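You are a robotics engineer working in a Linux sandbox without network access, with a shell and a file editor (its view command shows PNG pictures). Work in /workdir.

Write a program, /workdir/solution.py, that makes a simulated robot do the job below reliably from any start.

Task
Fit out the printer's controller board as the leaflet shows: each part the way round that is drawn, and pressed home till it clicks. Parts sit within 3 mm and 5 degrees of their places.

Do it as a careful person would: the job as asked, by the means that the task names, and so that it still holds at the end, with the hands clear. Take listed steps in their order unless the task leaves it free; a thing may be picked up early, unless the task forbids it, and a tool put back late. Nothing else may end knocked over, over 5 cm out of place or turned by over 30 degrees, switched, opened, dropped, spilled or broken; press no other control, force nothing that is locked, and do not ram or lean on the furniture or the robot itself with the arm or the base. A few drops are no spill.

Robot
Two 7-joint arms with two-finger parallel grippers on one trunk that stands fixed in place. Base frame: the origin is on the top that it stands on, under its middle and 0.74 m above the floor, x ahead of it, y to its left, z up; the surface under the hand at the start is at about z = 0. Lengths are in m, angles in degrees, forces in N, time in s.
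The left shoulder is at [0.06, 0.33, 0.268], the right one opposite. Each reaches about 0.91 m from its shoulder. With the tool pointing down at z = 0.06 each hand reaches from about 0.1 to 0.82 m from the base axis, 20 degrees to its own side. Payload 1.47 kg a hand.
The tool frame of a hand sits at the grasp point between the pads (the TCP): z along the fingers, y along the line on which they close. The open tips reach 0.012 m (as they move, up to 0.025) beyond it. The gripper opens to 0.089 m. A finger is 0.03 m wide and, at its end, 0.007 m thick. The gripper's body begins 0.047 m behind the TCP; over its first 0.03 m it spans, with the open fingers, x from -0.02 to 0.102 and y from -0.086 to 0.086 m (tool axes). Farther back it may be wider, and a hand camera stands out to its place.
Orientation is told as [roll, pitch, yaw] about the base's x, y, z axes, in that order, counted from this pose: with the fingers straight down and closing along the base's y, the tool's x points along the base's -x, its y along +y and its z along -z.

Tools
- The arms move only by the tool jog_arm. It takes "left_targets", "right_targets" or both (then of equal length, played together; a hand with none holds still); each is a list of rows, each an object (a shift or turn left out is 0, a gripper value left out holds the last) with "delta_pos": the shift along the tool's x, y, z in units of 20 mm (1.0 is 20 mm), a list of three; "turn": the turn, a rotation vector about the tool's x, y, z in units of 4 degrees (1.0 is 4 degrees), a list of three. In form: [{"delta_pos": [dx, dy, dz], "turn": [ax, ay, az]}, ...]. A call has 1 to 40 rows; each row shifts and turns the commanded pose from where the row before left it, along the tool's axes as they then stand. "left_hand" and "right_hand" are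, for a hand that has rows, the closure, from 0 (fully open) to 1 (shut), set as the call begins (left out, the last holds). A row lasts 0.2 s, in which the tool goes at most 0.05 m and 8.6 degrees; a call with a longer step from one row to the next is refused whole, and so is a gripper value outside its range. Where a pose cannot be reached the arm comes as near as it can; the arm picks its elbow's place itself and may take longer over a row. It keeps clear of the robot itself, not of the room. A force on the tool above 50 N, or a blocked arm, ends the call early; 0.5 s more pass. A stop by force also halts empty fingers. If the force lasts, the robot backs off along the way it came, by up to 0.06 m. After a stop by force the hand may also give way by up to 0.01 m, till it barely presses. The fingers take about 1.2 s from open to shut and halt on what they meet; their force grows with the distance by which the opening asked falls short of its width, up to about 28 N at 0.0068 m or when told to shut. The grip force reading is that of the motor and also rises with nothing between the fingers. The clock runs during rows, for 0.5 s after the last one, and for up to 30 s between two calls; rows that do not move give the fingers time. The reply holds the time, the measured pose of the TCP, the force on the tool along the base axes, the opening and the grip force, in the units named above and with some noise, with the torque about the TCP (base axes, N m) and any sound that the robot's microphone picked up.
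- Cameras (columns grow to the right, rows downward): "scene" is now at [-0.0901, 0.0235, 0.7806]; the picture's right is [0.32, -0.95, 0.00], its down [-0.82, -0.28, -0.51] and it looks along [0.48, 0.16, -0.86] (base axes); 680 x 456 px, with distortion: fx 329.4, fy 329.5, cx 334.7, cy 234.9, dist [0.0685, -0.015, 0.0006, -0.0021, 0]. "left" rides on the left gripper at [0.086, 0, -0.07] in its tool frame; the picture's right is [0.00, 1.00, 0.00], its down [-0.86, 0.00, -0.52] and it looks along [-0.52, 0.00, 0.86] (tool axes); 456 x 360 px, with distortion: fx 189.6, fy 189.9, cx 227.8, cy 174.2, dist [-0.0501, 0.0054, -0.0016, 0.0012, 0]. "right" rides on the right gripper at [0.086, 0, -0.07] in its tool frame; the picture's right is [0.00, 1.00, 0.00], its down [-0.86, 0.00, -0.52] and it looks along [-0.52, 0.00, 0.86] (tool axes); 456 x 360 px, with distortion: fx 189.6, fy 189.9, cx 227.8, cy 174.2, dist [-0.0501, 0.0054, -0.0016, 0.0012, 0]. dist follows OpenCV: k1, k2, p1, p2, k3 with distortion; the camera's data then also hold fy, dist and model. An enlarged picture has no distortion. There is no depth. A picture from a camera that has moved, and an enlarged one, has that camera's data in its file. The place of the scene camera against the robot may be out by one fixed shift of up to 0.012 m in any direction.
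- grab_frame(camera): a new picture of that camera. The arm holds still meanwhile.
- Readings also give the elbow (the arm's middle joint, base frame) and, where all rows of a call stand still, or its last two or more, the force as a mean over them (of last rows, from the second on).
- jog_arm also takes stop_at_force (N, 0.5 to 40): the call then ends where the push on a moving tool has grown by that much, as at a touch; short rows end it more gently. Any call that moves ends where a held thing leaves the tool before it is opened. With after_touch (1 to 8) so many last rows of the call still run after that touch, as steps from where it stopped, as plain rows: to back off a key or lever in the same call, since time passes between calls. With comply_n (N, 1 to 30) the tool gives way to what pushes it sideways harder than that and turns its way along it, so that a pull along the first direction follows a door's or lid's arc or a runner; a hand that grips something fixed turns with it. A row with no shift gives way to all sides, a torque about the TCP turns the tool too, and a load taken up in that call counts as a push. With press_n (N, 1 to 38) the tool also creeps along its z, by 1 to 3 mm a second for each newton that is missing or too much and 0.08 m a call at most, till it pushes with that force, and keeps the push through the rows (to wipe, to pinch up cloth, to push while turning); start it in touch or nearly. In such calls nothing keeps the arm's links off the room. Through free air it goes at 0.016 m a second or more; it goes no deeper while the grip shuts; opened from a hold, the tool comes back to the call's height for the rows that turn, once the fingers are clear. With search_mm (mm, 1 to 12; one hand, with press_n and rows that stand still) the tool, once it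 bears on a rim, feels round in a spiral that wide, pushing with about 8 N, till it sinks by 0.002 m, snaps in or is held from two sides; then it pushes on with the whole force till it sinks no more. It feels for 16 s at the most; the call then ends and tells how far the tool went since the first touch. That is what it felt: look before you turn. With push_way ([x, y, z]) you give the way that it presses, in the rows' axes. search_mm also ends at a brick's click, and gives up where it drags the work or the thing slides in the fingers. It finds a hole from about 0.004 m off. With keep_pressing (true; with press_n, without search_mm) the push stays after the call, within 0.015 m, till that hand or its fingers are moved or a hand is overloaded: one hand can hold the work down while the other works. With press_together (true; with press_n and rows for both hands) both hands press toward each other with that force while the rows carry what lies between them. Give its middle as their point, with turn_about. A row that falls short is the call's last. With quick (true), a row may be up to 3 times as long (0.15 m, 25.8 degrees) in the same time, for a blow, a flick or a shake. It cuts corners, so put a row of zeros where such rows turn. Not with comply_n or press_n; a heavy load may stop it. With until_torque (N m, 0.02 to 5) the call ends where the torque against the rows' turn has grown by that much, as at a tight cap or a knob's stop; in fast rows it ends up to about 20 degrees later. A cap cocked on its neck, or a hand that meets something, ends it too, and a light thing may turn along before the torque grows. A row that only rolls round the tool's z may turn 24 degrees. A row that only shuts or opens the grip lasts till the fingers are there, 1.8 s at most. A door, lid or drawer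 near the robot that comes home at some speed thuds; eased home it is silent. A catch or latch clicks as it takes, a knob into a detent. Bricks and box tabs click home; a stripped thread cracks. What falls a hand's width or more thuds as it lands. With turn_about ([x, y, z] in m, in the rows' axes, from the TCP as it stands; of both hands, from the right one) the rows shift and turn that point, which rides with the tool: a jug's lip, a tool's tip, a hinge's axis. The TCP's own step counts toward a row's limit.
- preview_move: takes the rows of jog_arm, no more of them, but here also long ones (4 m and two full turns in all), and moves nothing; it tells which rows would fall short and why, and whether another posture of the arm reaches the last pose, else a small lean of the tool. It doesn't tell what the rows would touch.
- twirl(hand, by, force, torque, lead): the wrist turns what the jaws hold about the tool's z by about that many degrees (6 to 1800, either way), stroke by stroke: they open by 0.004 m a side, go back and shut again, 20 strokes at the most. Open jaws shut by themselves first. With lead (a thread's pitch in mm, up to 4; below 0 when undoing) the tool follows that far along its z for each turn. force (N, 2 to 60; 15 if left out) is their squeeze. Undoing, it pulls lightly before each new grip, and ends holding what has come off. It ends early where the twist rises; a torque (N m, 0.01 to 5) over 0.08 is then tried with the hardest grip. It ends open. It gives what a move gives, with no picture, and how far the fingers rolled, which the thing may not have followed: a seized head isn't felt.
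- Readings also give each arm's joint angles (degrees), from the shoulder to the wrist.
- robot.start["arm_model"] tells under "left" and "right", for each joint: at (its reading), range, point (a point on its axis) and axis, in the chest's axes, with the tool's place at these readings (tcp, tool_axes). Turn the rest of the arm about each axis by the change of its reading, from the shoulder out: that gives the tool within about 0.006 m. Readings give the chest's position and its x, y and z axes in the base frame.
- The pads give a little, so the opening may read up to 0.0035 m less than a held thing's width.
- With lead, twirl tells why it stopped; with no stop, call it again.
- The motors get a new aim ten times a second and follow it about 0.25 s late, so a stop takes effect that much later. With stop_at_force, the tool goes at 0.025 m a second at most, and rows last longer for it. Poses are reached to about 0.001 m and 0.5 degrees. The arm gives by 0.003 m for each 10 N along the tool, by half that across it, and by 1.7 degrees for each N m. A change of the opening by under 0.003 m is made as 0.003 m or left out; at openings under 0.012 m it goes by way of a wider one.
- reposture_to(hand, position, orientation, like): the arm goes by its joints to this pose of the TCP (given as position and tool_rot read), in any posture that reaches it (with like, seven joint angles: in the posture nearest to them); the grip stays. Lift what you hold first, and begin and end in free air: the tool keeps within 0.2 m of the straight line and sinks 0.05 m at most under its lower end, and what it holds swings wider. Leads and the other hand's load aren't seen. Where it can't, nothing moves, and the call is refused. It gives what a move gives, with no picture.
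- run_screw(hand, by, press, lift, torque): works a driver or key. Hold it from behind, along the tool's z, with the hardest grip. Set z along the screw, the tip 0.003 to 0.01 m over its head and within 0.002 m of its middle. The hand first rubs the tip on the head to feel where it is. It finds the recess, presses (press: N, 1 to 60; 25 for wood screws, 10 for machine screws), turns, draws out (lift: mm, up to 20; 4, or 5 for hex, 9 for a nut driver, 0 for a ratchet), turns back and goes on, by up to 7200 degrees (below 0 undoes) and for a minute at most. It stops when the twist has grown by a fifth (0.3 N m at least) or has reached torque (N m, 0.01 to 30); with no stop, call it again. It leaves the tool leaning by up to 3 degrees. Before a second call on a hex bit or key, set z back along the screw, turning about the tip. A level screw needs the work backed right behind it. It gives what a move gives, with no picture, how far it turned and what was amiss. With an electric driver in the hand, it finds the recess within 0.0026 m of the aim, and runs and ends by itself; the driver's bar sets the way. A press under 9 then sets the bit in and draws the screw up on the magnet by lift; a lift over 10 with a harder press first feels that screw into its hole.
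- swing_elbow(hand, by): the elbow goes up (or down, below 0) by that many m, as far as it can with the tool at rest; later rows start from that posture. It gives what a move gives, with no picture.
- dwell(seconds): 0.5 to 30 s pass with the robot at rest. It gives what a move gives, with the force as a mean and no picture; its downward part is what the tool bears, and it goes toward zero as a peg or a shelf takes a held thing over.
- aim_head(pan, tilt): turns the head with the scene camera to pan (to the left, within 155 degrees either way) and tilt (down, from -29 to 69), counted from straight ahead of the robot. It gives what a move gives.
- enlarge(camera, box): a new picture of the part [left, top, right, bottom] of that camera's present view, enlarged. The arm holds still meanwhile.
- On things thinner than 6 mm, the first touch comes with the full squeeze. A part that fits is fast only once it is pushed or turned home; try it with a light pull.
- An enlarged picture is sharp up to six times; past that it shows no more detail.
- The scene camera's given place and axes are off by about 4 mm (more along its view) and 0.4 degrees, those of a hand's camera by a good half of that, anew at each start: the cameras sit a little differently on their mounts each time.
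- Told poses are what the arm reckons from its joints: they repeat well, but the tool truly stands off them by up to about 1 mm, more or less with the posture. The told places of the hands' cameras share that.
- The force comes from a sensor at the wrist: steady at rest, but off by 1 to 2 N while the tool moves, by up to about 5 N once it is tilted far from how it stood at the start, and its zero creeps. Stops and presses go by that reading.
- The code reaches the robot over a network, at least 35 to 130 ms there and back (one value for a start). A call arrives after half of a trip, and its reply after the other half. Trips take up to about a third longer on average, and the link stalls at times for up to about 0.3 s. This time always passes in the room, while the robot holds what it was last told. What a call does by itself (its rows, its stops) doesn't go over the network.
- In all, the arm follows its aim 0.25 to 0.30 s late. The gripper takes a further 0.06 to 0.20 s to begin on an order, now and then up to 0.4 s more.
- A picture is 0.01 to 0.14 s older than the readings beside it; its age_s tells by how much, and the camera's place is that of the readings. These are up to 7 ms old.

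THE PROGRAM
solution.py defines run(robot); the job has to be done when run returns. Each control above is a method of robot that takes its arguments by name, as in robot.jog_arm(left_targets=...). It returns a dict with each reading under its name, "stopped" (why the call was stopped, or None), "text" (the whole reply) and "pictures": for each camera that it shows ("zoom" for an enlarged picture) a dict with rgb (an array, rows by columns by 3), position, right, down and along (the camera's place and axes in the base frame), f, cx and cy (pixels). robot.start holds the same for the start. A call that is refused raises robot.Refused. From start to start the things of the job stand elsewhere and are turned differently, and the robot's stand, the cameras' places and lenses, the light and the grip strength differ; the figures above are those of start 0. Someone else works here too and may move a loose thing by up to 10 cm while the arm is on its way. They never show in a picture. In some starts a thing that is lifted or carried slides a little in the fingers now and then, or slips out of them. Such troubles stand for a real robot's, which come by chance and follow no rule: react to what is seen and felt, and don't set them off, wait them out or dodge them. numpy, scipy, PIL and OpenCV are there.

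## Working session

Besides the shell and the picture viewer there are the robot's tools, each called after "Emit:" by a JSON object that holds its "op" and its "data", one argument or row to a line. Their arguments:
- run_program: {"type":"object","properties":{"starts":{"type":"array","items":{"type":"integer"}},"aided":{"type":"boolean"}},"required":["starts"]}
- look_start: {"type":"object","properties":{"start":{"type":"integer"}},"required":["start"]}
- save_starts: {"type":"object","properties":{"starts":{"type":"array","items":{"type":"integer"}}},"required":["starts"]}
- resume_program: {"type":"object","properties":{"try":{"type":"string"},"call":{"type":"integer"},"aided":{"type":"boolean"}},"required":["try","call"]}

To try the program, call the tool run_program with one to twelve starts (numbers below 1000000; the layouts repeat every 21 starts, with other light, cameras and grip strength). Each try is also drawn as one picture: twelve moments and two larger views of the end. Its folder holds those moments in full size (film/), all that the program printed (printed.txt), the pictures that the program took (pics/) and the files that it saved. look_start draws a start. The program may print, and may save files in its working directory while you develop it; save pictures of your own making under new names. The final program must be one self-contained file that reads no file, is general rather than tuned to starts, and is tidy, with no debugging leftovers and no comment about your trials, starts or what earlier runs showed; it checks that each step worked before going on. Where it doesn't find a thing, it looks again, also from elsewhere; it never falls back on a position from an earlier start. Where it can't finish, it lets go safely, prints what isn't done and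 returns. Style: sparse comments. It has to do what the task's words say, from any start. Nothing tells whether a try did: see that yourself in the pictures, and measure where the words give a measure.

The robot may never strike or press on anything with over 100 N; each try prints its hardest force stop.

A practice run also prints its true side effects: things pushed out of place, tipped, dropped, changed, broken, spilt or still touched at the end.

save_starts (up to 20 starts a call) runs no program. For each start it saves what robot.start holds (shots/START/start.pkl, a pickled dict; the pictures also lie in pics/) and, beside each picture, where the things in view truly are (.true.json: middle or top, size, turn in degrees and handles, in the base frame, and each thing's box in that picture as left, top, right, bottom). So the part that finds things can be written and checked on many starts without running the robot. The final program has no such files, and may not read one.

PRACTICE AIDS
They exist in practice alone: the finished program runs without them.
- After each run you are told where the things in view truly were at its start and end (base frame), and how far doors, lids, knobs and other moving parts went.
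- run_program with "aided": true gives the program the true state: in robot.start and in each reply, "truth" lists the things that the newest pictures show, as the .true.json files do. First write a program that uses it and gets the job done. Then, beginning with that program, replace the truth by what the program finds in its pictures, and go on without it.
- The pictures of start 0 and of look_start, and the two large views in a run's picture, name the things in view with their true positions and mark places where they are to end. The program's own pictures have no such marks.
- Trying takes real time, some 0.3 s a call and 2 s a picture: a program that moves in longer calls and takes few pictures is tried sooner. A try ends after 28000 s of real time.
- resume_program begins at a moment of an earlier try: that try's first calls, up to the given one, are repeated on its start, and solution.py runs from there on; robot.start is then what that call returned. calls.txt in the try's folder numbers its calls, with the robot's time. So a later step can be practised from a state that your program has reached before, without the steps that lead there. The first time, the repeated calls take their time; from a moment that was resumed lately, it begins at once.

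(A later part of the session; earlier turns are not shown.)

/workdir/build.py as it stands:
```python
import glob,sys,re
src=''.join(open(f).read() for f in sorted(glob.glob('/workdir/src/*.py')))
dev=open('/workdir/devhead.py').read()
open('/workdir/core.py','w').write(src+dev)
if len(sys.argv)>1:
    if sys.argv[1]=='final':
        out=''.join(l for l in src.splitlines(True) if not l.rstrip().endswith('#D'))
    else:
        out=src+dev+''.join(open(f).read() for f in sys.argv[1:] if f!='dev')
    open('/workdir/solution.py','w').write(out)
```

View /workdir/tmp/o.jpg

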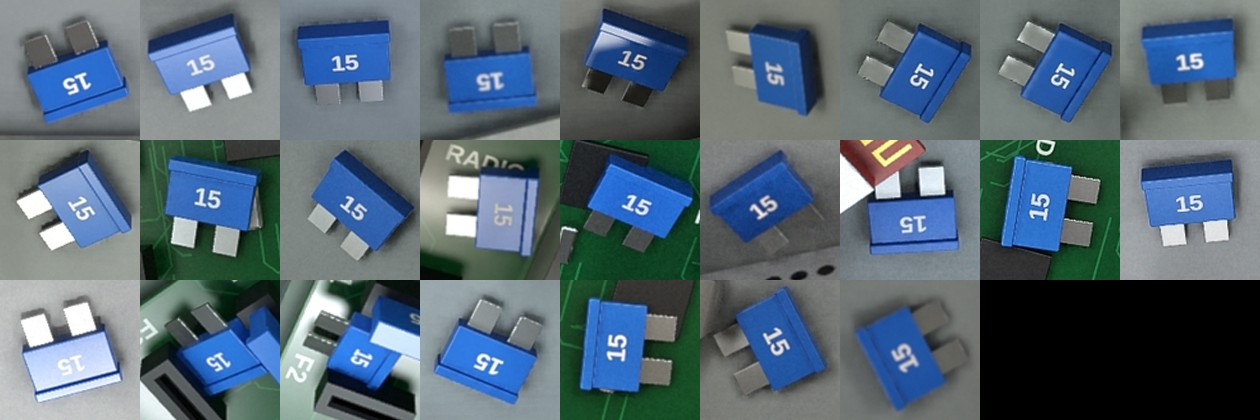

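```bash
cd /workdir && cat fk.sh; timeout 280 ./fk.sh 3 14 2>&1 | tail -6; python build.py dev && python -m pyflakes solution.py 2>/dev/null | head
```

```text
#!/bin/sh
echo "$@" | tr ' ' '\n' | OMP_NUM_THREADS=1 xargs -P2 -I{} sh -c 'python fake.py {} 2>&1 | tail -4'
3 driv 44/2 driv 46/2 driv 52/1 driv 54/1 driv 83/3 radi 32/1 card 37/1 narr 49/1 narr 46/2 wide 78/3 rela 52/2 fuse 50/4 fuse 53/2 pill 37/2 pill 30/2 fan  33/1 T 779 lay 2 trouble 0 follow 0 zmax 0.27 bent 1
14 driv 45/1 driv 52/2 driv 52/2 driv 55/2 driv 77/5 radi 33/1 card 33/1 narr 50/2 narr 51/2 wide 55/2 rela 55/2 fuse 50/3 fuse 79/4 pill 35/9 pill 33/9 fan  36/0 T 795 lay 2 trouble 0 follow 0 zmax 0.22 bent 0
```

Emit:
{"op": "run_program", "data": {
  "starts": [20,47,52,56,57,58,59,60,61,42,50,53]
}}

```text
start 20: the program ran to its end; ended at 1223 s after 809 calls; force stops 0; side effects: none; picture: runs/035_start20/film.png
truly, at the start (base frame, m): controller board middle [0.387, 0.227, 0.044], turned -127.0 degrees; pillar middle [0.094, 0.149, 0.018], turned 58.0 degrees; pillar middle [0.148, 0.123, 0.018], turned 83.0 degrees; yellow relay middle [0.397, 0.051, 0.008], turned 62.0 degrees; motor driver middle [0.305, 0.405, 0.008], turned 50.0 degrees; motor driver middle [0.447, 0.402, 0.008], turned -57.0 degrees; wide terminal middle [0.487, 0.433, 0.007], turned -98.0 degrees; motor driver middle [0.254, 0.148, 0.008], turned 178.0 degrees; motor driver middle [0.243, 0.358, 0.008], turned -107.0 degrees; blue fuse middle [0.179, 0.351, 0.002], turned 137.0 degrees; blue fuse middle [0.198, 0.184, 0.002], turned -120.0 degrees; radio module middle [0.303, -0.103, 0.008], turned 157.0 degrees; motor driver middle [0.573, 0.343, 0.008], turned 47.0 degrees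; narrow terminal middle [0.329, -0.006, 0.007], turned -157.0 degrees; narrow terminal middle [0.308, 0.038, 0.007], turned -111.0 degrees; memory card middle [0.141, -0.002, 0.02], turned -160.0 degrees
truly, at the end (base frame, m): controller board middle [0.387, 0.227, 0.044], turned -127.0 degrees; pillar middle [0.363, 0.135, 0.06], turned -128.0 degrees; yellow relay middle [0.304, 0.188, 0.06], turned -127.0 degrees; motor driver middle [0.416, 0.205, 0.056], turned -128.0 degrees; motor driver middle [0.45, 0.249, 0.056], turned -127.0 degrees; wide terminal middle [0.4, 0.313, 0.054], turned 52.0 degrees; motor driver middle [0.382, 0.16, 0.056], turned -127.0 degrees; motor driver middle [0.433, 0.227, 0.056], turned -127.0 degrees; blue fuse middle [0.323, 0.213, 0.053], turned -127.0 degrees; blue fuse middle [0.339, 0.233, 0.054], turned -127.0 degrees; radio module middle [0.345, 0.181, 0.052], turned -127.0 degrees; motor driver middle [0.399, 0.183, 0.056], turned -127.0 degrees; narrow terminal middle [0.357, 0.256, 0.054], turned -127.0 degrees; narrow terminal middle [0.376, 0.281, 0.054], turned 52.0 degrees; memory card middle [0.424, 0.281, 0.058], turned -127.0 degrees; fan bridge middle [0.416, 0.205, 0.087], turned -127.0 degrees
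All parts are fitted.

start 47: the program ran to its end; ended at 1057 s after 693 calls; force stops 0; side effects: none; picture: runs/035_start47/film.png
truly, at the start (base frame, m): controller board middle [0.283, 0.251, 0.044], turned -117.0 degrees; pillar middle [0.291, -0.067, 0.018], turned -98.0 degrees; pillar middle [0.071, 0.064, 0.018], turned -170.0 degrees; yellow relay middle [0.395, 0.054, 0.008], turned -40.0 degrees; motor driver middle [0.657, 0.472, 0.008], turned 166.0 degrees; motor driver middle [0.478, 0.294, 0.008], turned 0.0 degrees; wide terminal middle [0.324, 0.52, 0.007], turned 34.0 degrees; motor driver middle [0.452, 0.39, 0.008], turned -8.0 degrees; motor driver middle [0.683, 0.425, 0.008], turned -104.0 degrees; blue fuse middle [0.456, 0.218, 0.002], turned -43.0 degrees; blue fuse middle [0.534, 0.244, 0.002], turned 170.0 degrees; radio module middle [0.443, 0.17, 0.008], turned 48.0 degrees; motor driver middle [0.374, 0.125, 0.008], turned -132.0 degrees; narrow terminal middle [0.07, 0.168, 0.007], turned -85.0 degrees; narrow terminal middle [0.146, 0.102, 0.007], turned -113.0 degrees; memory card middle [0.188, -0.046, 0.02], turned -127.0 degrees
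truly, at the end (base frame, m): controller board middle [0.283, 0.251, 0.044], turned -117.0 degrees; yellow relay middle [0.209, 0.196, 0.06], turned -116.0 degrees; motor driver middle [0.303, 0.21, 0.056], turned -117.0 degrees; motor driver middle [0.328, 0.26, 0.056], turned -117.0 degrees; wide terminal middle [0.279, 0.338, 0.054], turned 63.0 degrees; motor driver middle [0.315, 0.235, 0.056], turned -117.0 degrees; motor driver middle [0.29, 0.185, 0.056], turned -117.0 degrees; blue fuse middle [0.235, 0.249, 0.054], turned 62.0 degrees; blue fuse middle [0.223, 0.226, 0.053], turned 63.0 degrees; radio module middle [0.25, 0.199, 0.052], turned -117.0 degrees; motor driver middle [0.34, 0.285, 0.056], turned -117.0 degrees; narrow terminal middle [0.248, 0.275, 0.054], turned 63.0 degrees; narrow terminal middle [0.262, 0.302, 0.054], turned 64.0 degrees; memory card middle [0.309, 0.312, 0.059], turned -118.0 degrees; fan bridge middle [0.315, 0.235, 0.087], turned 63.0 degrees
All parts are fitted.

start 52: the program ran to its end; ended at 1477 s after 940 calls; force stops 0; side effects: none; picture: runs/035_start52/film.png
truly, at the start (base frame, m): controller board middle [0.41, 0.296, 0.044], turned -139.0 degrees; pillar middle [0.258, 0.359, 0.018], turned 73.0 degrees; pillar middle [0.624, 0.363, 0.018], turned 17.0 degrees; yellow relay middle [0.397, 0.008, 0.008], turned 140.0 degrees; motor driver middle [0.245, 0.463, 0.008], turned -167.0 degrees; motor driver middle [0.529, 0.463, 0.008], turned -180.0 degrees; wide terminal middle [0.651, 0.281, 0.007], turned 106.0 degrees; motor driver middle [0.379, 0.115, 0.008], turned 161.0 degrees; motor driver middle [0.486, 0.184, 0.008], turned -106.0 degrees; blue fuse middle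 [0.452, -0.082, 0.002], turned 160.0 degrees; blue fuse middle [0.297, -0.067, 0.002], turned 131.0 degrees; radio module middle [0.273, 0.22, 0.008], turned -76.0 degrees; motor driver middle [0.555, 0.415, 0.008], turned -155.0 degrees; narrow terminal middle [0.335, 0.016, 0.007], turned -8.0 degrees; narrow terminal middle [0.438, 0.162, 0.007], turned 124.0 degrees; memory card middle [0.223, 0.041, 0.02], turned -144.0 degrees
truly, at the end (base frame, m): controller board middle [0.409, 0.296, 0.044], turned -139.0 degrees; pillar middle [0.367, 0.211, 0.06], turned -2.0 degrees; pillar middle [0.499, 0.327, 0.06], turned 20.0 degrees; yellow relay middle [0.32, 0.274, 0.059], turned -139.0 degrees; motor driver middle [0.391, 0.232, 0.056], turned -139.0 degrees; motor driver middle [0.412, 0.251, 0.057], turned -139.0 degrees; wide terminal middle [0.439, 0.378, 0.054], turned -139.0 degrees; motor driver middle [0.454, 0.287, 0.056], turned -139.0 degrees; motor driver middle [0.475, 0.306, 0.056], turned -139.0 degrees; blue fuse middle [0.344, 0.295, 0.054], turned -139.0 degrees; blue fuse middle [0.363, 0.312, 0.054], turned -139.0 degrees; radio module middle [0.359, 0.26, 0.052], turned -139.0 degrees; motor driver middle [0.433, 0.269, 0.056], turned -139.0 degrees; narrow terminal middle [0.386, 0.331, 0.054], turned -139.0 degrees; narrow terminal middle [0.409, 0.352, 0.054], turned -139.0 degrees; memory card middle [0.456, 0.343, 0.058], turned -140.0 degrees
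All parts are fitted.

start 56: the program ran to its end; ended at 1892 s after 1037 calls; force stops 1, the hardest at 50 N; side effects: none; picture: runs/035_start56/film.png
truly, at the start (base frame, m): controller board middle [0.278, 0.19, 0.044], turned -135.0 degrees; pillar middle [0.074, 0.045, 0.018], turned 156.0 degrees; pillar middle [-0.007, 0.1, 0.018], turned 136.0 degrees; yellow relay middle [0.106, 0.1, 0.008], turned 115.0 degrees; motor driver middle [0.316, 0.377, 0.008], turned 86.0 degrees; motor driver middle [0.497, 0.423, 0.008], turned -14.0 degrees; wide terminal middle [0.413, 0.159, 0.007], turned -103.0 degrees; motor driver middle [0.381, 0.3, 0.008], turned -30.0 degrees; motor driver middle [0.51, 0.342, 0.008], turned 109.0 degrees; blue fuse middle [0.501, 0.152, 0.002], turned -126.0 degrees; blue fuse middle [0.275, 0.047, 0.002], turned 168.0 degrees; radio module middle [0.268, -0.067, 0.008], turned -105.0 degrees; motor driver middle [0.233, 0.344, 0.008], turned 134.0 degrees; narrow terminal middle [0.164, -0.174, 0.007], turned 57.0 degrees; narrow terminal middle [0.326, -0.029, 0.007], turned -172.0 degrees; memory card middle [0.135, -0.016, 0.02], turned -132.0 degrees
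truly, at the end (base frame, m): controller board middle [0.278, 0.19, 0.044], turned -135.0 degrees; pillar middle [0.241, 0.102, 0.06], turned 162.0 degrees; yellow relay middle [0.19, 0.162, 0.059], turned 44.0 degrees; motor driver middle [0.323, 0.184, 0.057], turned -135.0 degrees; motor driver middle [0.303, 0.164, 0.056], turned -135.0 degrees; wide terminal middle [0.302, 0.273, 0.054], turned 45.0 degrees; motor driver middle [0.263, 0.125, 0.056], turned -135.0 degrees; motor driver middle [0.283, 0.145, 0.056], turned -135.0 degrees; blue fuse middle [0.231, 0.203, 0.054], turned -136.0 degrees; blue fuse middle [0.213, 0.185, 0.053], turned 45.0 degrees; radio module middle [0.229, 0.151, 0.052], turned -135.0 degrees; motor driver middle [0.343, 0.203, 0.056], turned -135.0 degrees; narrow terminal middle [0.252, 0.223, 0.054], turned 45.0 degrees; narrow terminal middle [0.274, 0.245, 0.054], turned 44.0 degrees; memory card middle [0.322, 0.239, 0.058], turned -135.0 degrees; fan bridge middle [0.303, 0.164, 0.087], turned -135.0 degrees
All parts are fitted.

start 57: the program ran to its end; ended at 1151 s after 763 calls; force stops 0; side effects: none; picture: runs/035_start57/film.png
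truly, at the start (base frame, m): controller board middle [0.403, 0.276, 0.044], turned -135.0 degrees; pillar middle [0.614, 0.258, 0.018], turned 158.0 degrees; pillar middle [0.471, 0.08, 0.018], turned 15.0 degrees; yellow relay middle [0.313, 0.149, 0.008], turned 30.0 degrees; motor driver middle [0.611, 0.536, 0.008], turned -138.0 degrees; motor driver middle [0.335, 0.374, 0.008], turned 47.0 degrees; wide terminal middle [0.375, 0.432, 0.007], turned 42.0 degrees; motor driver middle [0.549, 0.204, 0.008], turned -35.0 degrees; motor driver middle [0.475, 0.621, 0.008], turned -27.0 degrees; blue fuse middle [0.213, 0.167, 0.002], turned 167.0 degrees; blue fuse middle [0.365, 0.037, 0.002], turned 159.0 degrees; radio module middle [0.391, 0.093, 0.008], turned 8.0 degrees; motor driver middle [0.54, 0.44, 0.008], turned -24.0 degrees; narrow terminal middle [0.258, 0.284, 0.007], turned 61.0 degrees; narrow terminal middle [0.259, 0.01, 0.007], turned -106.0 degrees; memory card middle [0.187, 0.033, 0.02], turned -127.0 degrees
truly, at the end (base frame, m): controller board middle [0.403, 0.276, 0.044], turned -135.0 degrees; pillar middle [0.491, 0.313, 0.06], turned 170.0 degrees; pillar middle [0.367, 0.188, 0.06], turned 19.0 degrees; yellow relay middle [0.315, 0.248, 0.059], turned -135.0 degrees; motor driver middle [0.409, 0.231, 0.056], turned -135.0 degrees; motor driver middle [0.468, 0.29, 0.056], turned -135.0 degrees; wide terminal middle [0.427, 0.359, 0.054], turned -135.0 degrees; motor driver middle [0.448, 0.27, 0.056], turned -135.0 degrees; motor driver middle [0.389, 0.211, 0.056], turned -135.0 degrees; blue fuse middle [0.356, 0.289, 0.054], turned -135.0 degrees; blue fuse middle [0.338, 0.27, 0.054], turned -135.0 degrees; radio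 module middle [0.355, 0.236, 0.052], turned -135.0 degrees; motor driver middle [0.428, 0.25, 0.056], turned -135.0 degrees; narrow terminal middle [0.377, 0.309, 0.054], turned 46.0 degrees; narrow terminal middle [0.399, 0.331, 0.054], turned -135.0 degrees; memory card middle [0.447, 0.325, 0.058], turned -135.0 degrees
All parts are fitted.

start 58: the program ran to its end; ended at 1409 s after 906 calls; force stops 1, the hardest at 50 N; side effects: none; picture: runs/035_start58/film.png
truly, at the start (base frame, m): controller board middle [0.34, 0.281, 0.044], turned -127.0 degrees; pillar middle [0.437, 0.139, 0.018], turned 162.0 degrees; pillar middle [0.477, 0.349, 0.018], turned -120.0 degrees; yellow relay middle [0.134, 0.198, 0.008], turned 156.0 degrees; motor driver middle [0.272, 0.439, 0.008], turned -143.0 degrees; motor driver middle [0.446, 0.422, 0.008], turned 159.0 degrees; wide terminal middle [0.425, 0.485, 0.007], turned -34.0 degrees; motor driver middle [0.545, 0.621, 0.008], turned -59.0 degrees; motor driver middle [0.663, 0.364, 0.008], turned -110.0 degrees; blue fuse middle [0.2, 0.341, 0.002], turned -111.0 degrees; blue fuse middle [0.21, 0.167, 0.002], turned -2.0 degrees; radio module middle [0.131, 0.01, 0.008], turned 140.0 degrees; motor driver middle [0.506, 0.23, 0.008], turned 22.0 degrees; narrow terminal middle [0.091, -0.034, 0.007], turned -143.0 degrees; narrow terminal middle [0.242, 0.106, 0.007], turned -36.0 degrees; memory card middle [0.301, 0.023, 0.02], turned -135.0 degrees
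truly, at the end (base frame, m): controller board middle [0.34, 0.281, 0.044], turned -127.0 degrees; pillar middle [0.316, 0.189, 0.06], turned 148.0 degrees; pillar middle [0.422, 0.33, 0.06], turned -132.0 degrees; yellow relay middle [0.258, 0.241, 0.06], turned -126.0 degrees; motor driver middle [0.335, 0.215, 0.056], turned -126.0 degrees; motor driver middle [0.385, 0.282, 0.056], turned -127.0 degrees; wide terminal middle [0.352, 0.367, 0.054], turned 53.0 degrees; motor driver middle [0.352, 0.237, 0.056], turned -127.0 degrees; motor driver middle [0.369, 0.259, 0.056], turned -126.0 degrees; blue fuse middle [0.276, 0.266, 0.053], turned 53.0 degrees; blue fuse middle [0.292, 0.287, 0.054], turned 54.0 degrees; radio module middle [0.298, 0.235, 0.052], turned -127.0 degrees; motor driver middle [0.402, 0.304, 0.056], turned -127.0 degrees; narrow terminal middle [0.309, 0.31, 0.054], turned -127.0 degrees; narrow terminal middle [0.328, 0.335, 0.054], turned -126.0 degrees; memory card middle [0.376, 0.336, 0.058], turned -126.0 degrees
All parts are fitted.

start 59: the program ran to its end; ended at 1190 s after 771 calls; force stops 0; side effects: none; picture: runs/035_start59/film.png
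truly, at the start (base frame, m): controller board middle [0.258, 0.168, 0.044], turned 43.0 degrees; pillar middle [0.431, 0.092, 0.018], turned 75.0 degrees; pillar middle [0.018, 0.167, 0.018], turned -15.0 degrees; yellow relay middle [0.326, -0.036, 0.008], turned 149.0 degrees; motor driver middle [0.613, 0.262, 0.008], turned -102.0 degrees; motor driver middle [0.403, 0.297, 0.008], turned 158.0 degrees; wide terminal middle [0.32, 0.308, 0.007], turned -45.0 degrees; motor driver middle [0.364, 0.049, 0.008], turned -47.0 degrees; motor driver middle [0.54, 0.394, 0.008], turned -115.0 degrees; blue fuse middle [0.076, -0.124, 0.002], turned 126.0 degrees; blue fuse middle [0.166, 0.246, 0.002], turned -179.0 degrees; radio module middle [0.106, -0.007, 0.008], turned 114.0 degrees; motor driver middle [0.427, 0.449, 0.008], turned -174.0 degrees; narrow terminal middle [0.171, 0.033, 0.007], turned 25.0 degrees; narrow terminal middle [0.24, -0.203, 0.007], turned -122.0 degrees; memory card middle [0.189, -0.063, 0.02], turned -136.0 degrees
truly, at the end (base frame, m): controller board middle [0.258, 0.167, 0.044], turned 43.0 degrees; pillar middle [0.169, 0.134, 0.06], turned 123.0 degrees; yellow relay middle [0.347, 0.193, 0.06], turned -137.0 degrees; motor driver middle [0.275, 0.232, 0.056], turned 43.0 degrees; motor driver middle [0.213, 0.174, 0.056], turned 43.0 degrees; wide terminal middle [0.231, 0.085, 0.054], turned 43.0 degrees; motor driver middle [0.193, 0.155, 0.056], turned 44.0 degrees; motor driver middle [0.254, 0.213, 0.057], turned 43.0 degrees; blue fuse middle [0.305, 0.153, 0.053], turned -137.0 degrees; blue fuse middle [0.323, 0.171, 0.054], turned -137.0 degrees; radio module middle [0.308, 0.205, 0.052], turned 43.0 degrees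; motor driver middle [0.234, 0.194, 0.057], turned 43.0 degrees; narrow terminal middle [0.261, 0.112, 0.054], turned 43.0 degrees; narrow terminal middle [0.283, 0.133, 0.054], turned 43.0 degrees; memory card middle [0.213, 0.119, 0.058], turned 43.0 degrees; fan bridge middle [0.234, 0.194, 0.087], turned 43.0 degrees
All parts are fitted.

start 60: the program ran to its end; ended at 1222 s after 833 calls; force stops 0; side effects: none; picture: runs/035_start60/film.png
truly, at the start (base frame, m): controller board middle [0.335, 0.347, 0.044], turned 126.0 degrees; pillar middle [0.186, 0.187, 0.018], turned -91.0 degrees; pillar middle [0.096, 0.189, 0.018], turned 69.0 degrees; yellow relay middle [0.415, 0.093, 0.008], turned -38.0 degrees; motor driver middle [0.363, 0.508, 0.008], turned -111.0 degrees; motor driver middle [0.731, 0.408, 0.008], turned 165.0 degrees; wide terminal middle [0.509, 0.386, 0.007], turned -69.0 degrees; motor driver middle [0.387, 0.178, 0.008], turned 123.0 degrees; motor driver middle [0.491, 0.48, 0.008], turned 163.0 degrees; blue fuse middle [0.275, -0.077, 0.002], turned 98.0 degrees; blue fuse middle [0.213, 0.08, 0.002], turned 10.0 degrees; radio module middle [0.445, 0.177, 0.008], turned -128.0 degrees; motor driver middle [0.178, 0.279, 0.008], turned 168.0 degrees; narrow terminal middle [0.265, -0.149, 0.007], turned 36.0 degrees; narrow terminal middle [0.059, -0.044, 0.007], turned 118.0 degrees; memory card middle [0.232, -0.016, 0.02], turned -135.0 degrees
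truly, at the end (base frame, m): controller board middle [0.335, 0.347, 0.044], turned 126.0 degrees; yellow relay middle [0.32, 0.438, 0.059], turned -54.0 degrees; motor driver middle [0.34, 0.281, 0.056], turned 126.0 degrees; motor driver middle [0.273, 0.371, 0.056], turned 126.0 degrees; wide terminal middle [0.414, 0.311, 0.054], turned 126.0 degrees; motor driver middle [0.306, 0.326, 0.056], turned 126.0 degrees; motor driver middle [0.29, 0.349, 0.056], turned 126.0 degrees; blue fuse middle [0.339, 0.413, 0.054], turned -53.0 degrees; blue fuse middle [0.354, 0.392, 0.054], turned -53.0 degrees; radio module middle [0.303, 0.401, 0.052], turned 126.0 degrees; motor driver middle [0.323, 0.304, 0.056], turned 126.0 degrees; narrow terminal middle [0.39, 0.343, 0.054], turned 126.0 degrees; narrow terminal middle [0.372, 0.368, 0.054], turned 127.0 degrees; memory card middle [0.378, 0.297, 0.058], turned 127.0 degrees; fan bridge middle [0.306, 0.326, 0.087], turned 127.0 degrees
All parts are fitted.

start 61: the program ran to its end; ended at 1312 s after 844 calls; force stops 1, the hardest at 50 N; side effects: none; picture: runs/035_start61/film.png
truly, at the start (base frame, m): controller board middle [0.402, 0.296, 0.044], turned -135.0 degrees; pillar middle [0.216, 0.165, 0.018], turned -7.0 degrees; pillar middle [0.483, 0.206, 0.018], turned -165.0 degrees; yellow relay middle [0.218, 0.268, 0.008], turned -43.0 degrees; motor driver middle [0.773, 0.389, 0.008], turned 9.0 degrees; motor driver middle [0.281, 0.344, 0.008], turned 143.0 degrees; wide terminal middle [0.58, 0.234, 0.007], turned -48.0 degrees; motor driver middle [0.562, 0.422, 0.008], turned 165.0 degrees; motor driver middle [0.303, 0.473, 0.008], turned -141.0 degrees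; blue fuse middle [0.339, -0.042, 0.002], turned -2.0 degrees; blue fuse middle [0.16, 0.013, 0.002], turned -169.0 degrees; radio module middle [0.279, 0.14, 0.008], turned 109.0 degrees; motor driver middle [0.616, 0.43, 0.008], turned 148.0 degrees; narrow terminal middle [0.183, 0.09, 0.007], turned -148.0 degrees; narrow terminal middle [0.29, -0.067, 0.007], turned 141.0 degrees; memory card middle [0.323, -0.004, 0.02], turned -136.0 degrees
truly, at the end (base frame, m): controller board middle [0.401, 0.296, 0.044], turned -135.0 degrees; pillar middle [0.49, 0.333, 0.06], turned 82.0 degrees; pillar middle [0.364, 0.209, 0.06], turned -147.0 degrees; yellow relay middle [0.313, 0.269, 0.059], turned -136.0 degrees; motor driver middle [0.387, 0.231, 0.056], turned -135.0 degrees; motor driver middle [0.466, 0.31, 0.056], turned -135.0 degrees; wide terminal middle [0.426, 0.38, 0.054], turned -135.0 degrees; motor driver middle [0.447, 0.291, 0.056], turned -135.0 degrees; motor driver middle [0.407, 0.251, 0.056], turned -135.0 degrees; blue fuse middle [0.336, 0.291, 0.054], turned -136.0 degrees; blue fuse middle [0.355, 0.31, 0.054], turned -135.0 degrees; radio module middle [0.353, 0.257, 0.052], turned -135.0 degrees; motor driver middle [0.427, 0.271, 0.056], turned -135.0 degrees; narrow terminal middle [0.375, 0.33, 0.054], turned -135.0 degrees; narrow terminal middle [0.397, 0.352, 0.054], turned -135.0 degrees; memory card middle [0.445, 0.346, 0.059], turned -136.0 degrees
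All parts are fitted.

start 42: the program ran to its end; ended at 2167 s after 1381 calls; force stops 1, the hardest at 50 N; side effects: none; picture: runs/035_start42/film.png
truly, at the start (base frame, m): controller board middle [0.267, 0.364, 0.044], turned 119.0 degrees; pillar middle [0.205, 0.255, 0.018], turned 119.0 degrees; pillar middle [0.1, 0.194, 0.018], turned -23.0 degrees; yellow relay middle [0.115, 0.062, 0.008], turned 46.0 degrees; motor driver middle [0.423, 0.111, 0.008], turned -46.0 degrees; motor driver middle [0.668, 0.531, 0.008], turned 116.0 degrees; wide terminal middle [0.55, 0.245, 0.007], turned 76.0 degrees; motor driver middle [0.51, 0.301, 0.008], turned -135.0 degrees; motor driver middle [0.272, 0.165, 0.008], turned 120.0 degrees; blue fuse middle [0.066, 0.138, 0.002], turned -71.0 degrees; blue fuse middle [0.335, 0.175, 0.002], turned -95.0 degrees; radio module middle [0.209, 0.097, 0.008], turned 172.0 degrees; motor driver middle [0.621, 0.572, 0.008], turned 163.0 degrees; narrow terminal middle [0.186, 0.138, 0.007], turned -130.0 degrees; narrow terminal middle [0.35, -0.053, 0.007], turned 72.0 degrees; memory card middle [0.235, -0.023, 0.02], turned -146.0 degrees
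truly, at the end (base frame, m): controller board middle [0.266, 0.364, 0.044], turned 119.0 degrees; pillar middle [0.277, 0.269, 0.06], turned 120.0 degrees; yellow relay middle [0.262, 0.456, 0.06], turned -60.0 degrees; motor driver middle [0.235, 0.346, 0.056], turned 119.0 degrees; motor driver middle [0.208, 0.395, 0.056], turned 119.0 degrees; wide terminal middle [0.34, 0.318, 0.054], turned 119.0 degrees; motor driver middle [0.248, 0.322, 0.056], turned 119.0 degrees; motor driver middle [0.262, 0.297, 0.056], turned 119.0 degrees; blue fuse middle [0.278, 0.428, 0.054], turned 118.0 degrees; blue fuse middle [0.291, 0.405, 0.054], turned -60.0 degrees; radio module middle [0.241, 0.421, 0.052], turned 119.0 degrees; motor driver middle [0.221, 0.371, 0.056], turned 119.0 degrees; narrow terminal middle [0.32, 0.353, 0.054], turned 119.0 degrees; narrow terminal middle [0.305, 0.38, 0.054], turned 119.0 degrees; memory card middle [0.302, 0.308, 0.058], turned 119.0 degrees; fan bridge middle [0.235, 0.346, 0.087], turned 119.0 degrees
All parts are fitted.

start 50: the program ran to its end; ended at 1214 s after 780 calls; force stops 0; side effects: none; picture: runs/035_start50/film.png
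truly, at the start (base frame, m): controller board middle [0.345, 0.203, 0.044], turned -131.0 degrees; pillar middle [0.091, 0.045, 0.018], turned -23.0 degrees; pillar middle [0.33, 0.014, 0.018], turned 147.0 degrees; yellow relay middle [0.137, -0.041, 0.008], turned 164.0 degrees; motor driver middle [0.465, 0.443, 0.008], turned 131.0 degrees; motor driver middle [0.493, 0.314, 0.008], turned -107.0 degrees; wide terminal middle [0.59, 0.362, 0.007], turned 46.0 degrees; motor driver middle [0.373, 0.38, 0.008], turned -102.0 degrees; motor driver middle [0.436, 0.068, 0.008], turned 66.0 degrees; blue fuse middle [0.236, 0.323, 0.002], turned 58.0 degrees; blue fuse middle [0.196, 0.279, 0.002], turned 66.0 degrees; radio module middle [0.183, 0.102, 0.008], turned 150.0 degrees; motor driver middle [0.5, 0.376, 0.008], turned 20.0 degrees; narrow terminal middle [0.346, -0.104, 0.007], turned 56.0 degrees; narrow terminal middle [0.377, 0.082, 0.007], turned -133.0 degrees; memory card middle [0.173, -0.088, 0.02], turned -140.0 degrees
truly, at the end (base frame, m): controller board middle [0.345, 0.202, 0.044], turned -131.0 degrees; pillar middle [0.314, 0.112, 0.06], turned -78.0 degrees; pillar middle [0.43, 0.245, 0.06], turned -153.0 degrees; yellow relay middle [0.259, 0.169, 0.059], turned -131.0 degrees; motor driver middle [0.335, 0.137, 0.056], turned -131.0 degrees; motor driver middle [0.372, 0.179, 0.056], turned -131.0 degrees; wide terminal middle [0.364, 0.287, 0.054], turned 49.0 degrees; motor driver middle [0.391, 0.2, 0.056], turned -131.0 degrees; motor driver middle [0.409, 0.221, 0.056], turned -131.0 degrees; blue fuse middle [0.297, 0.212, 0.054], turned -131.0 degrees; blue fuse middle [0.28, 0.193, 0.053], turned -131.0 degrees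; radio module middle [0.299, 0.16, 0.053], turned -132.0 degrees; motor driver middle [0.354, 0.158, 0.056], turned -131.0 degrees; narrow terminal middle [0.317, 0.234, 0.054], turned 49.0 degrees; narrow terminal middle [0.337, 0.257, 0.054], turned 49.0 degrees; memory card middle [0.385, 0.255, 0.058], turned -130.0 degrees
All parts are fitted.

start 53: the program ran to its end; ended at 1375 s after 882 calls; force stops 0; side effects: none; picture: runs/035_start53/film.png
truly, at the start (base frame, m): controller board middle [0.362, 0.458, 0.044], turned 135.0 degrees; pillar middle [0.18, 0.132, 0.018], turned 167.0 degrees; pillar middle [0.329, 0.264, 0.018], turned -101.0 degrees; yellow relay middle [0.108, 0.197, 0.008], turned -177.0 degrees; motor driver middle [0.445, 0.525, 0.008], turned -85.0 degrees; motor driver middle [0.482, 0.372, 0.008], turned -17.0 degrees; wide terminal middle [0.604, 0.41, 0.007], turned 180.0 degrees; motor driver middle [0.545, 0.292, 0.008], turned 55.0 degrees; motor driver middle [0.316, 0.22, 0.008], turned -6.0 degrees; blue fuse middle [0.265, 0.274, 0.002], turned 176.0 degrees; blue fuse middle [0.232, 0.338, 0.002], turned -125.0 degrees; radio module middle [0.246, 0.191, 0.008], turned 21.0 degrees; motor driver middle [0.533, 0.405, 0.008], turned 148.0 degrees; narrow terminal middle [0.423, 0.309, 0.007], turned 99.0 degrees; narrow terminal middle [0.212, -0.036, 0.007], turned 132.0 degrees; memory card middle [0.26, 0.078, 0.02], turned -131.0 degrees
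truly, at the end (base frame, m): controller board middle [0.362, 0.458, 0.044], turned 135.0 degrees; pillar middle [0.274, 0.495, 0.06], turned -85.0 degrees; pillar middle [0.399, 0.37, 0.06], turned -73.0 degrees; yellow relay middle [0.333, 0.545, 0.059], turned -45.0 degrees; motor driver middle [0.356, 0.412, 0.056], turned 135.0 degrees; motor driver middle [0.336, 0.432, 0.056], turned 135.0 degrees; wide terminal middle [0.445, 0.434, 0.054], turned 135.0 degrees; motor driver middle [0.297, 0.472, 0.056], turned 135.0 degrees; motor driver middle [0.376, 0.393, 0.056], turned 135.0 degrees; blue fuse middle [0.356, 0.523, 0.053], turned 135.0 degrees; blue fuse middle [0.374, 0.504, 0.054], turned -45.0 degrees; radio module middle [0.322, 0.506, 0.052], turned 135.0 degrees; motor driver middle [0.316, 0.452, 0.056], turned 135.0 degrees; narrow terminal middle [0.395, 0.484, 0.054], turned 135.0 degrees; narrow terminal middle [0.417, 0.462, 0.054], turned 135.0 degrees; memory card middle [0.411, 0.414, 0.059], turned 135.0 degrees
All parts are fitted.
```

```bash
cd /workdir && cp solution.py tmp/solution_035.py && cp -r src tmp/src_035 && for s in 20 47 52 56 57 58 59 60 61 42 50 53; do echo "== $s $(tail -1 runs/035_start$s/log.txt)"; grep -h "TROUBLE\|CRASH\|raking\|over 50\|above 50\|50 N" runs/035_start$s/log.txt | cut -c1-150; done; ls runs/035_start20 | grep -v "^k\|^v"
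```

```text
== 20 1223s c802 END real 3994
228s c129 TROUBLE the driver can not be taken up from here 
== 47 1058s c688 END real 3842
== 52 1477s c933 END real 4691
461s c302 TROUBLE the card slipped out of the fingers 
1204s c770 TROUBLE the pillar slipped out of the fingers 
1363s c863 TROUBLE the fan bridge slipped out of the fingers 
== 56 1892s c1034 END real 5726
201s c120 TROUBLE the fingers met something 
396s c244 TROUBLE the driver slipped out of the fingers 
436s c255 TROUBLE the driver is not where it was 
553s c299 TROUBLE the driver has to be looked at anew 
716s c369 TROUBLE the driver has to be looked at anew 
1077s c572 TROUBLE the narrow terminal slipped out of the fingers 
    . 1602s c901 ! jog_arm stopped in row 5 (right hand): the force on the tool passed its limit at 50 N (the readings are from after the {'heard': 's
1732s c956 TROUBLE there is no clear way for the arm 
1732s c956 TROUBLE there is no clear way for the arm 
== 57 1151s c761 END real 3831
== 58 1408s c874 END real 4680
90s c46 TROUBLE the driver has moved 
424s c246 TROUBLE the driver is not where it was 
629s c372 TROUBLE the card does not go in 
978s c594 TROUBLE the board is not where it was 
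    . 1104s c675 ! jog_arm stopped in row 5 (right hand): the force on the tool passed its limit at 50 N (the readings are from after the {'heard': 's
== 59 1190s c762 END real 4096
757s c500 TROUBLE the fuse has moved 
1005s c663 TROUBLE there is no clear way for the arm 
1005s c663 TROUBLE there is no clear way for the arm 
1089s c700 TROUBLE the pillar does not go in 
== 60 1222s c819 END real 4029
642s c422 TROUBLE there is no way to take up a narrow terminal 
888s c592 TROUBLE the board is not where it was 
== 61 1312s c844 END real 4149
    . 831s c551 ! jog_arm stopped in row 4 (left hand): the force on the tool passed its limit at 50 N (the readings are from after the  {'heard': 'sn
846s c558 TROUBLE the fuse can not be taken up from here 
866s c569 TROUBLE the fingers did not close on the fuse 
988s c651 TROUBLE the fingers did not close on the fuse 
990s c653 TROUBLE the fuse has to be looked at anew 
1039s c674 TROUBLE the fuse can not be taken up from here 
1060s c687 TROUBLE the fuse slipped out of the fingers 
== 42 2167s c1329 END real 6431
235s c145 TROUBLE the driver slipped out of the fingers 
273s c156 TROUBLE the driver is not where it was 
714s c405 TROUBLE the radio slipped out of the fingers 
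    . 1208s c710 ! jog_arm stopped in row 3 (left hand): the force on the tool passed its limit at 50 N (the readings are from after the  {'heard': 's
1350s c805 TROUBLE the fuse slipped out of the fingers 
1567s c940 TROUBLE the fan bridge slipped out of the fingers 
1618s c980 TROUBLE the board is not where it was 
1631s c995 TROUBLE the board is not where it was 
1644s c1010 TROUBLE the board is not where it was 
1658s c1013 TROUBLE the fan bridge slipped out of the fingers 
1774s c1077 TROUBLE the board is not where it was 
1801s c1083 TROUBLE the fan bridge slipped out of the fingers 
1863s c1126 TROUBLE the board is not where it was 
1879s c1130 TROUBLE the fan bridge slipped out of the fingers 
1974s c1195 TROUBLE the board is not where it was 
1987s c1210 TROUBLE the board is not where it was 
2001s c1225 TROUBLE the board is not where it was 
2015s c1240 TROUBLE the board is not where it was 
2025s c1255 TROUBLE the board is not where it was 
2038s c1258 TROUBLE the fan bridge slipped out of the fingers 
== 50 1214s c779 END real 4018
678s c446 TROUBLE the relay can not be taken up from here 
871s c574 TROUBLE the fingers did not close on the fuse 
884s c584 TROUBLE the fingers did not close on the fuse 
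887s c586 TROUBLE the fuse has to be looked at anew 
== 53 1375s c880 END real 4391
1046s c669 TROUBLE the fuse slipped out of the fingers 
calls.txt
film
film.png
log.txt
pics
printed.txt
solution.py
```

```bash
cd /workdir && cat runs/035_start20/printed.txt | cut -c1-300; ls runs/035_start20/film; ls runs/035_start20/pics | tail -3; tail -3 runs/035_start20/calls.txt | cut -c1-200; ls runs | tail -3; du -sh runs; df -h . | tail -1
```

```text
All parts are fitted.
00_0s.png
01_65s.png
02_103s.png
03_148s.png
04_207s.png
05_292s.png
06_404s.png
07_557s.png
08_762s.png
09_896s.png
10_1051s.png
11_1223s.png
853_zoom.png
864_zoom.json
864_zoom.png
800 1220.2 s jog_arm
801 1220.3 s enlarge
802 1223.2 s reposture_to
035_start59
035_start60
035_start61
6.5G	runs
/dev/vda        252G  8.0G   74G  10% /
```

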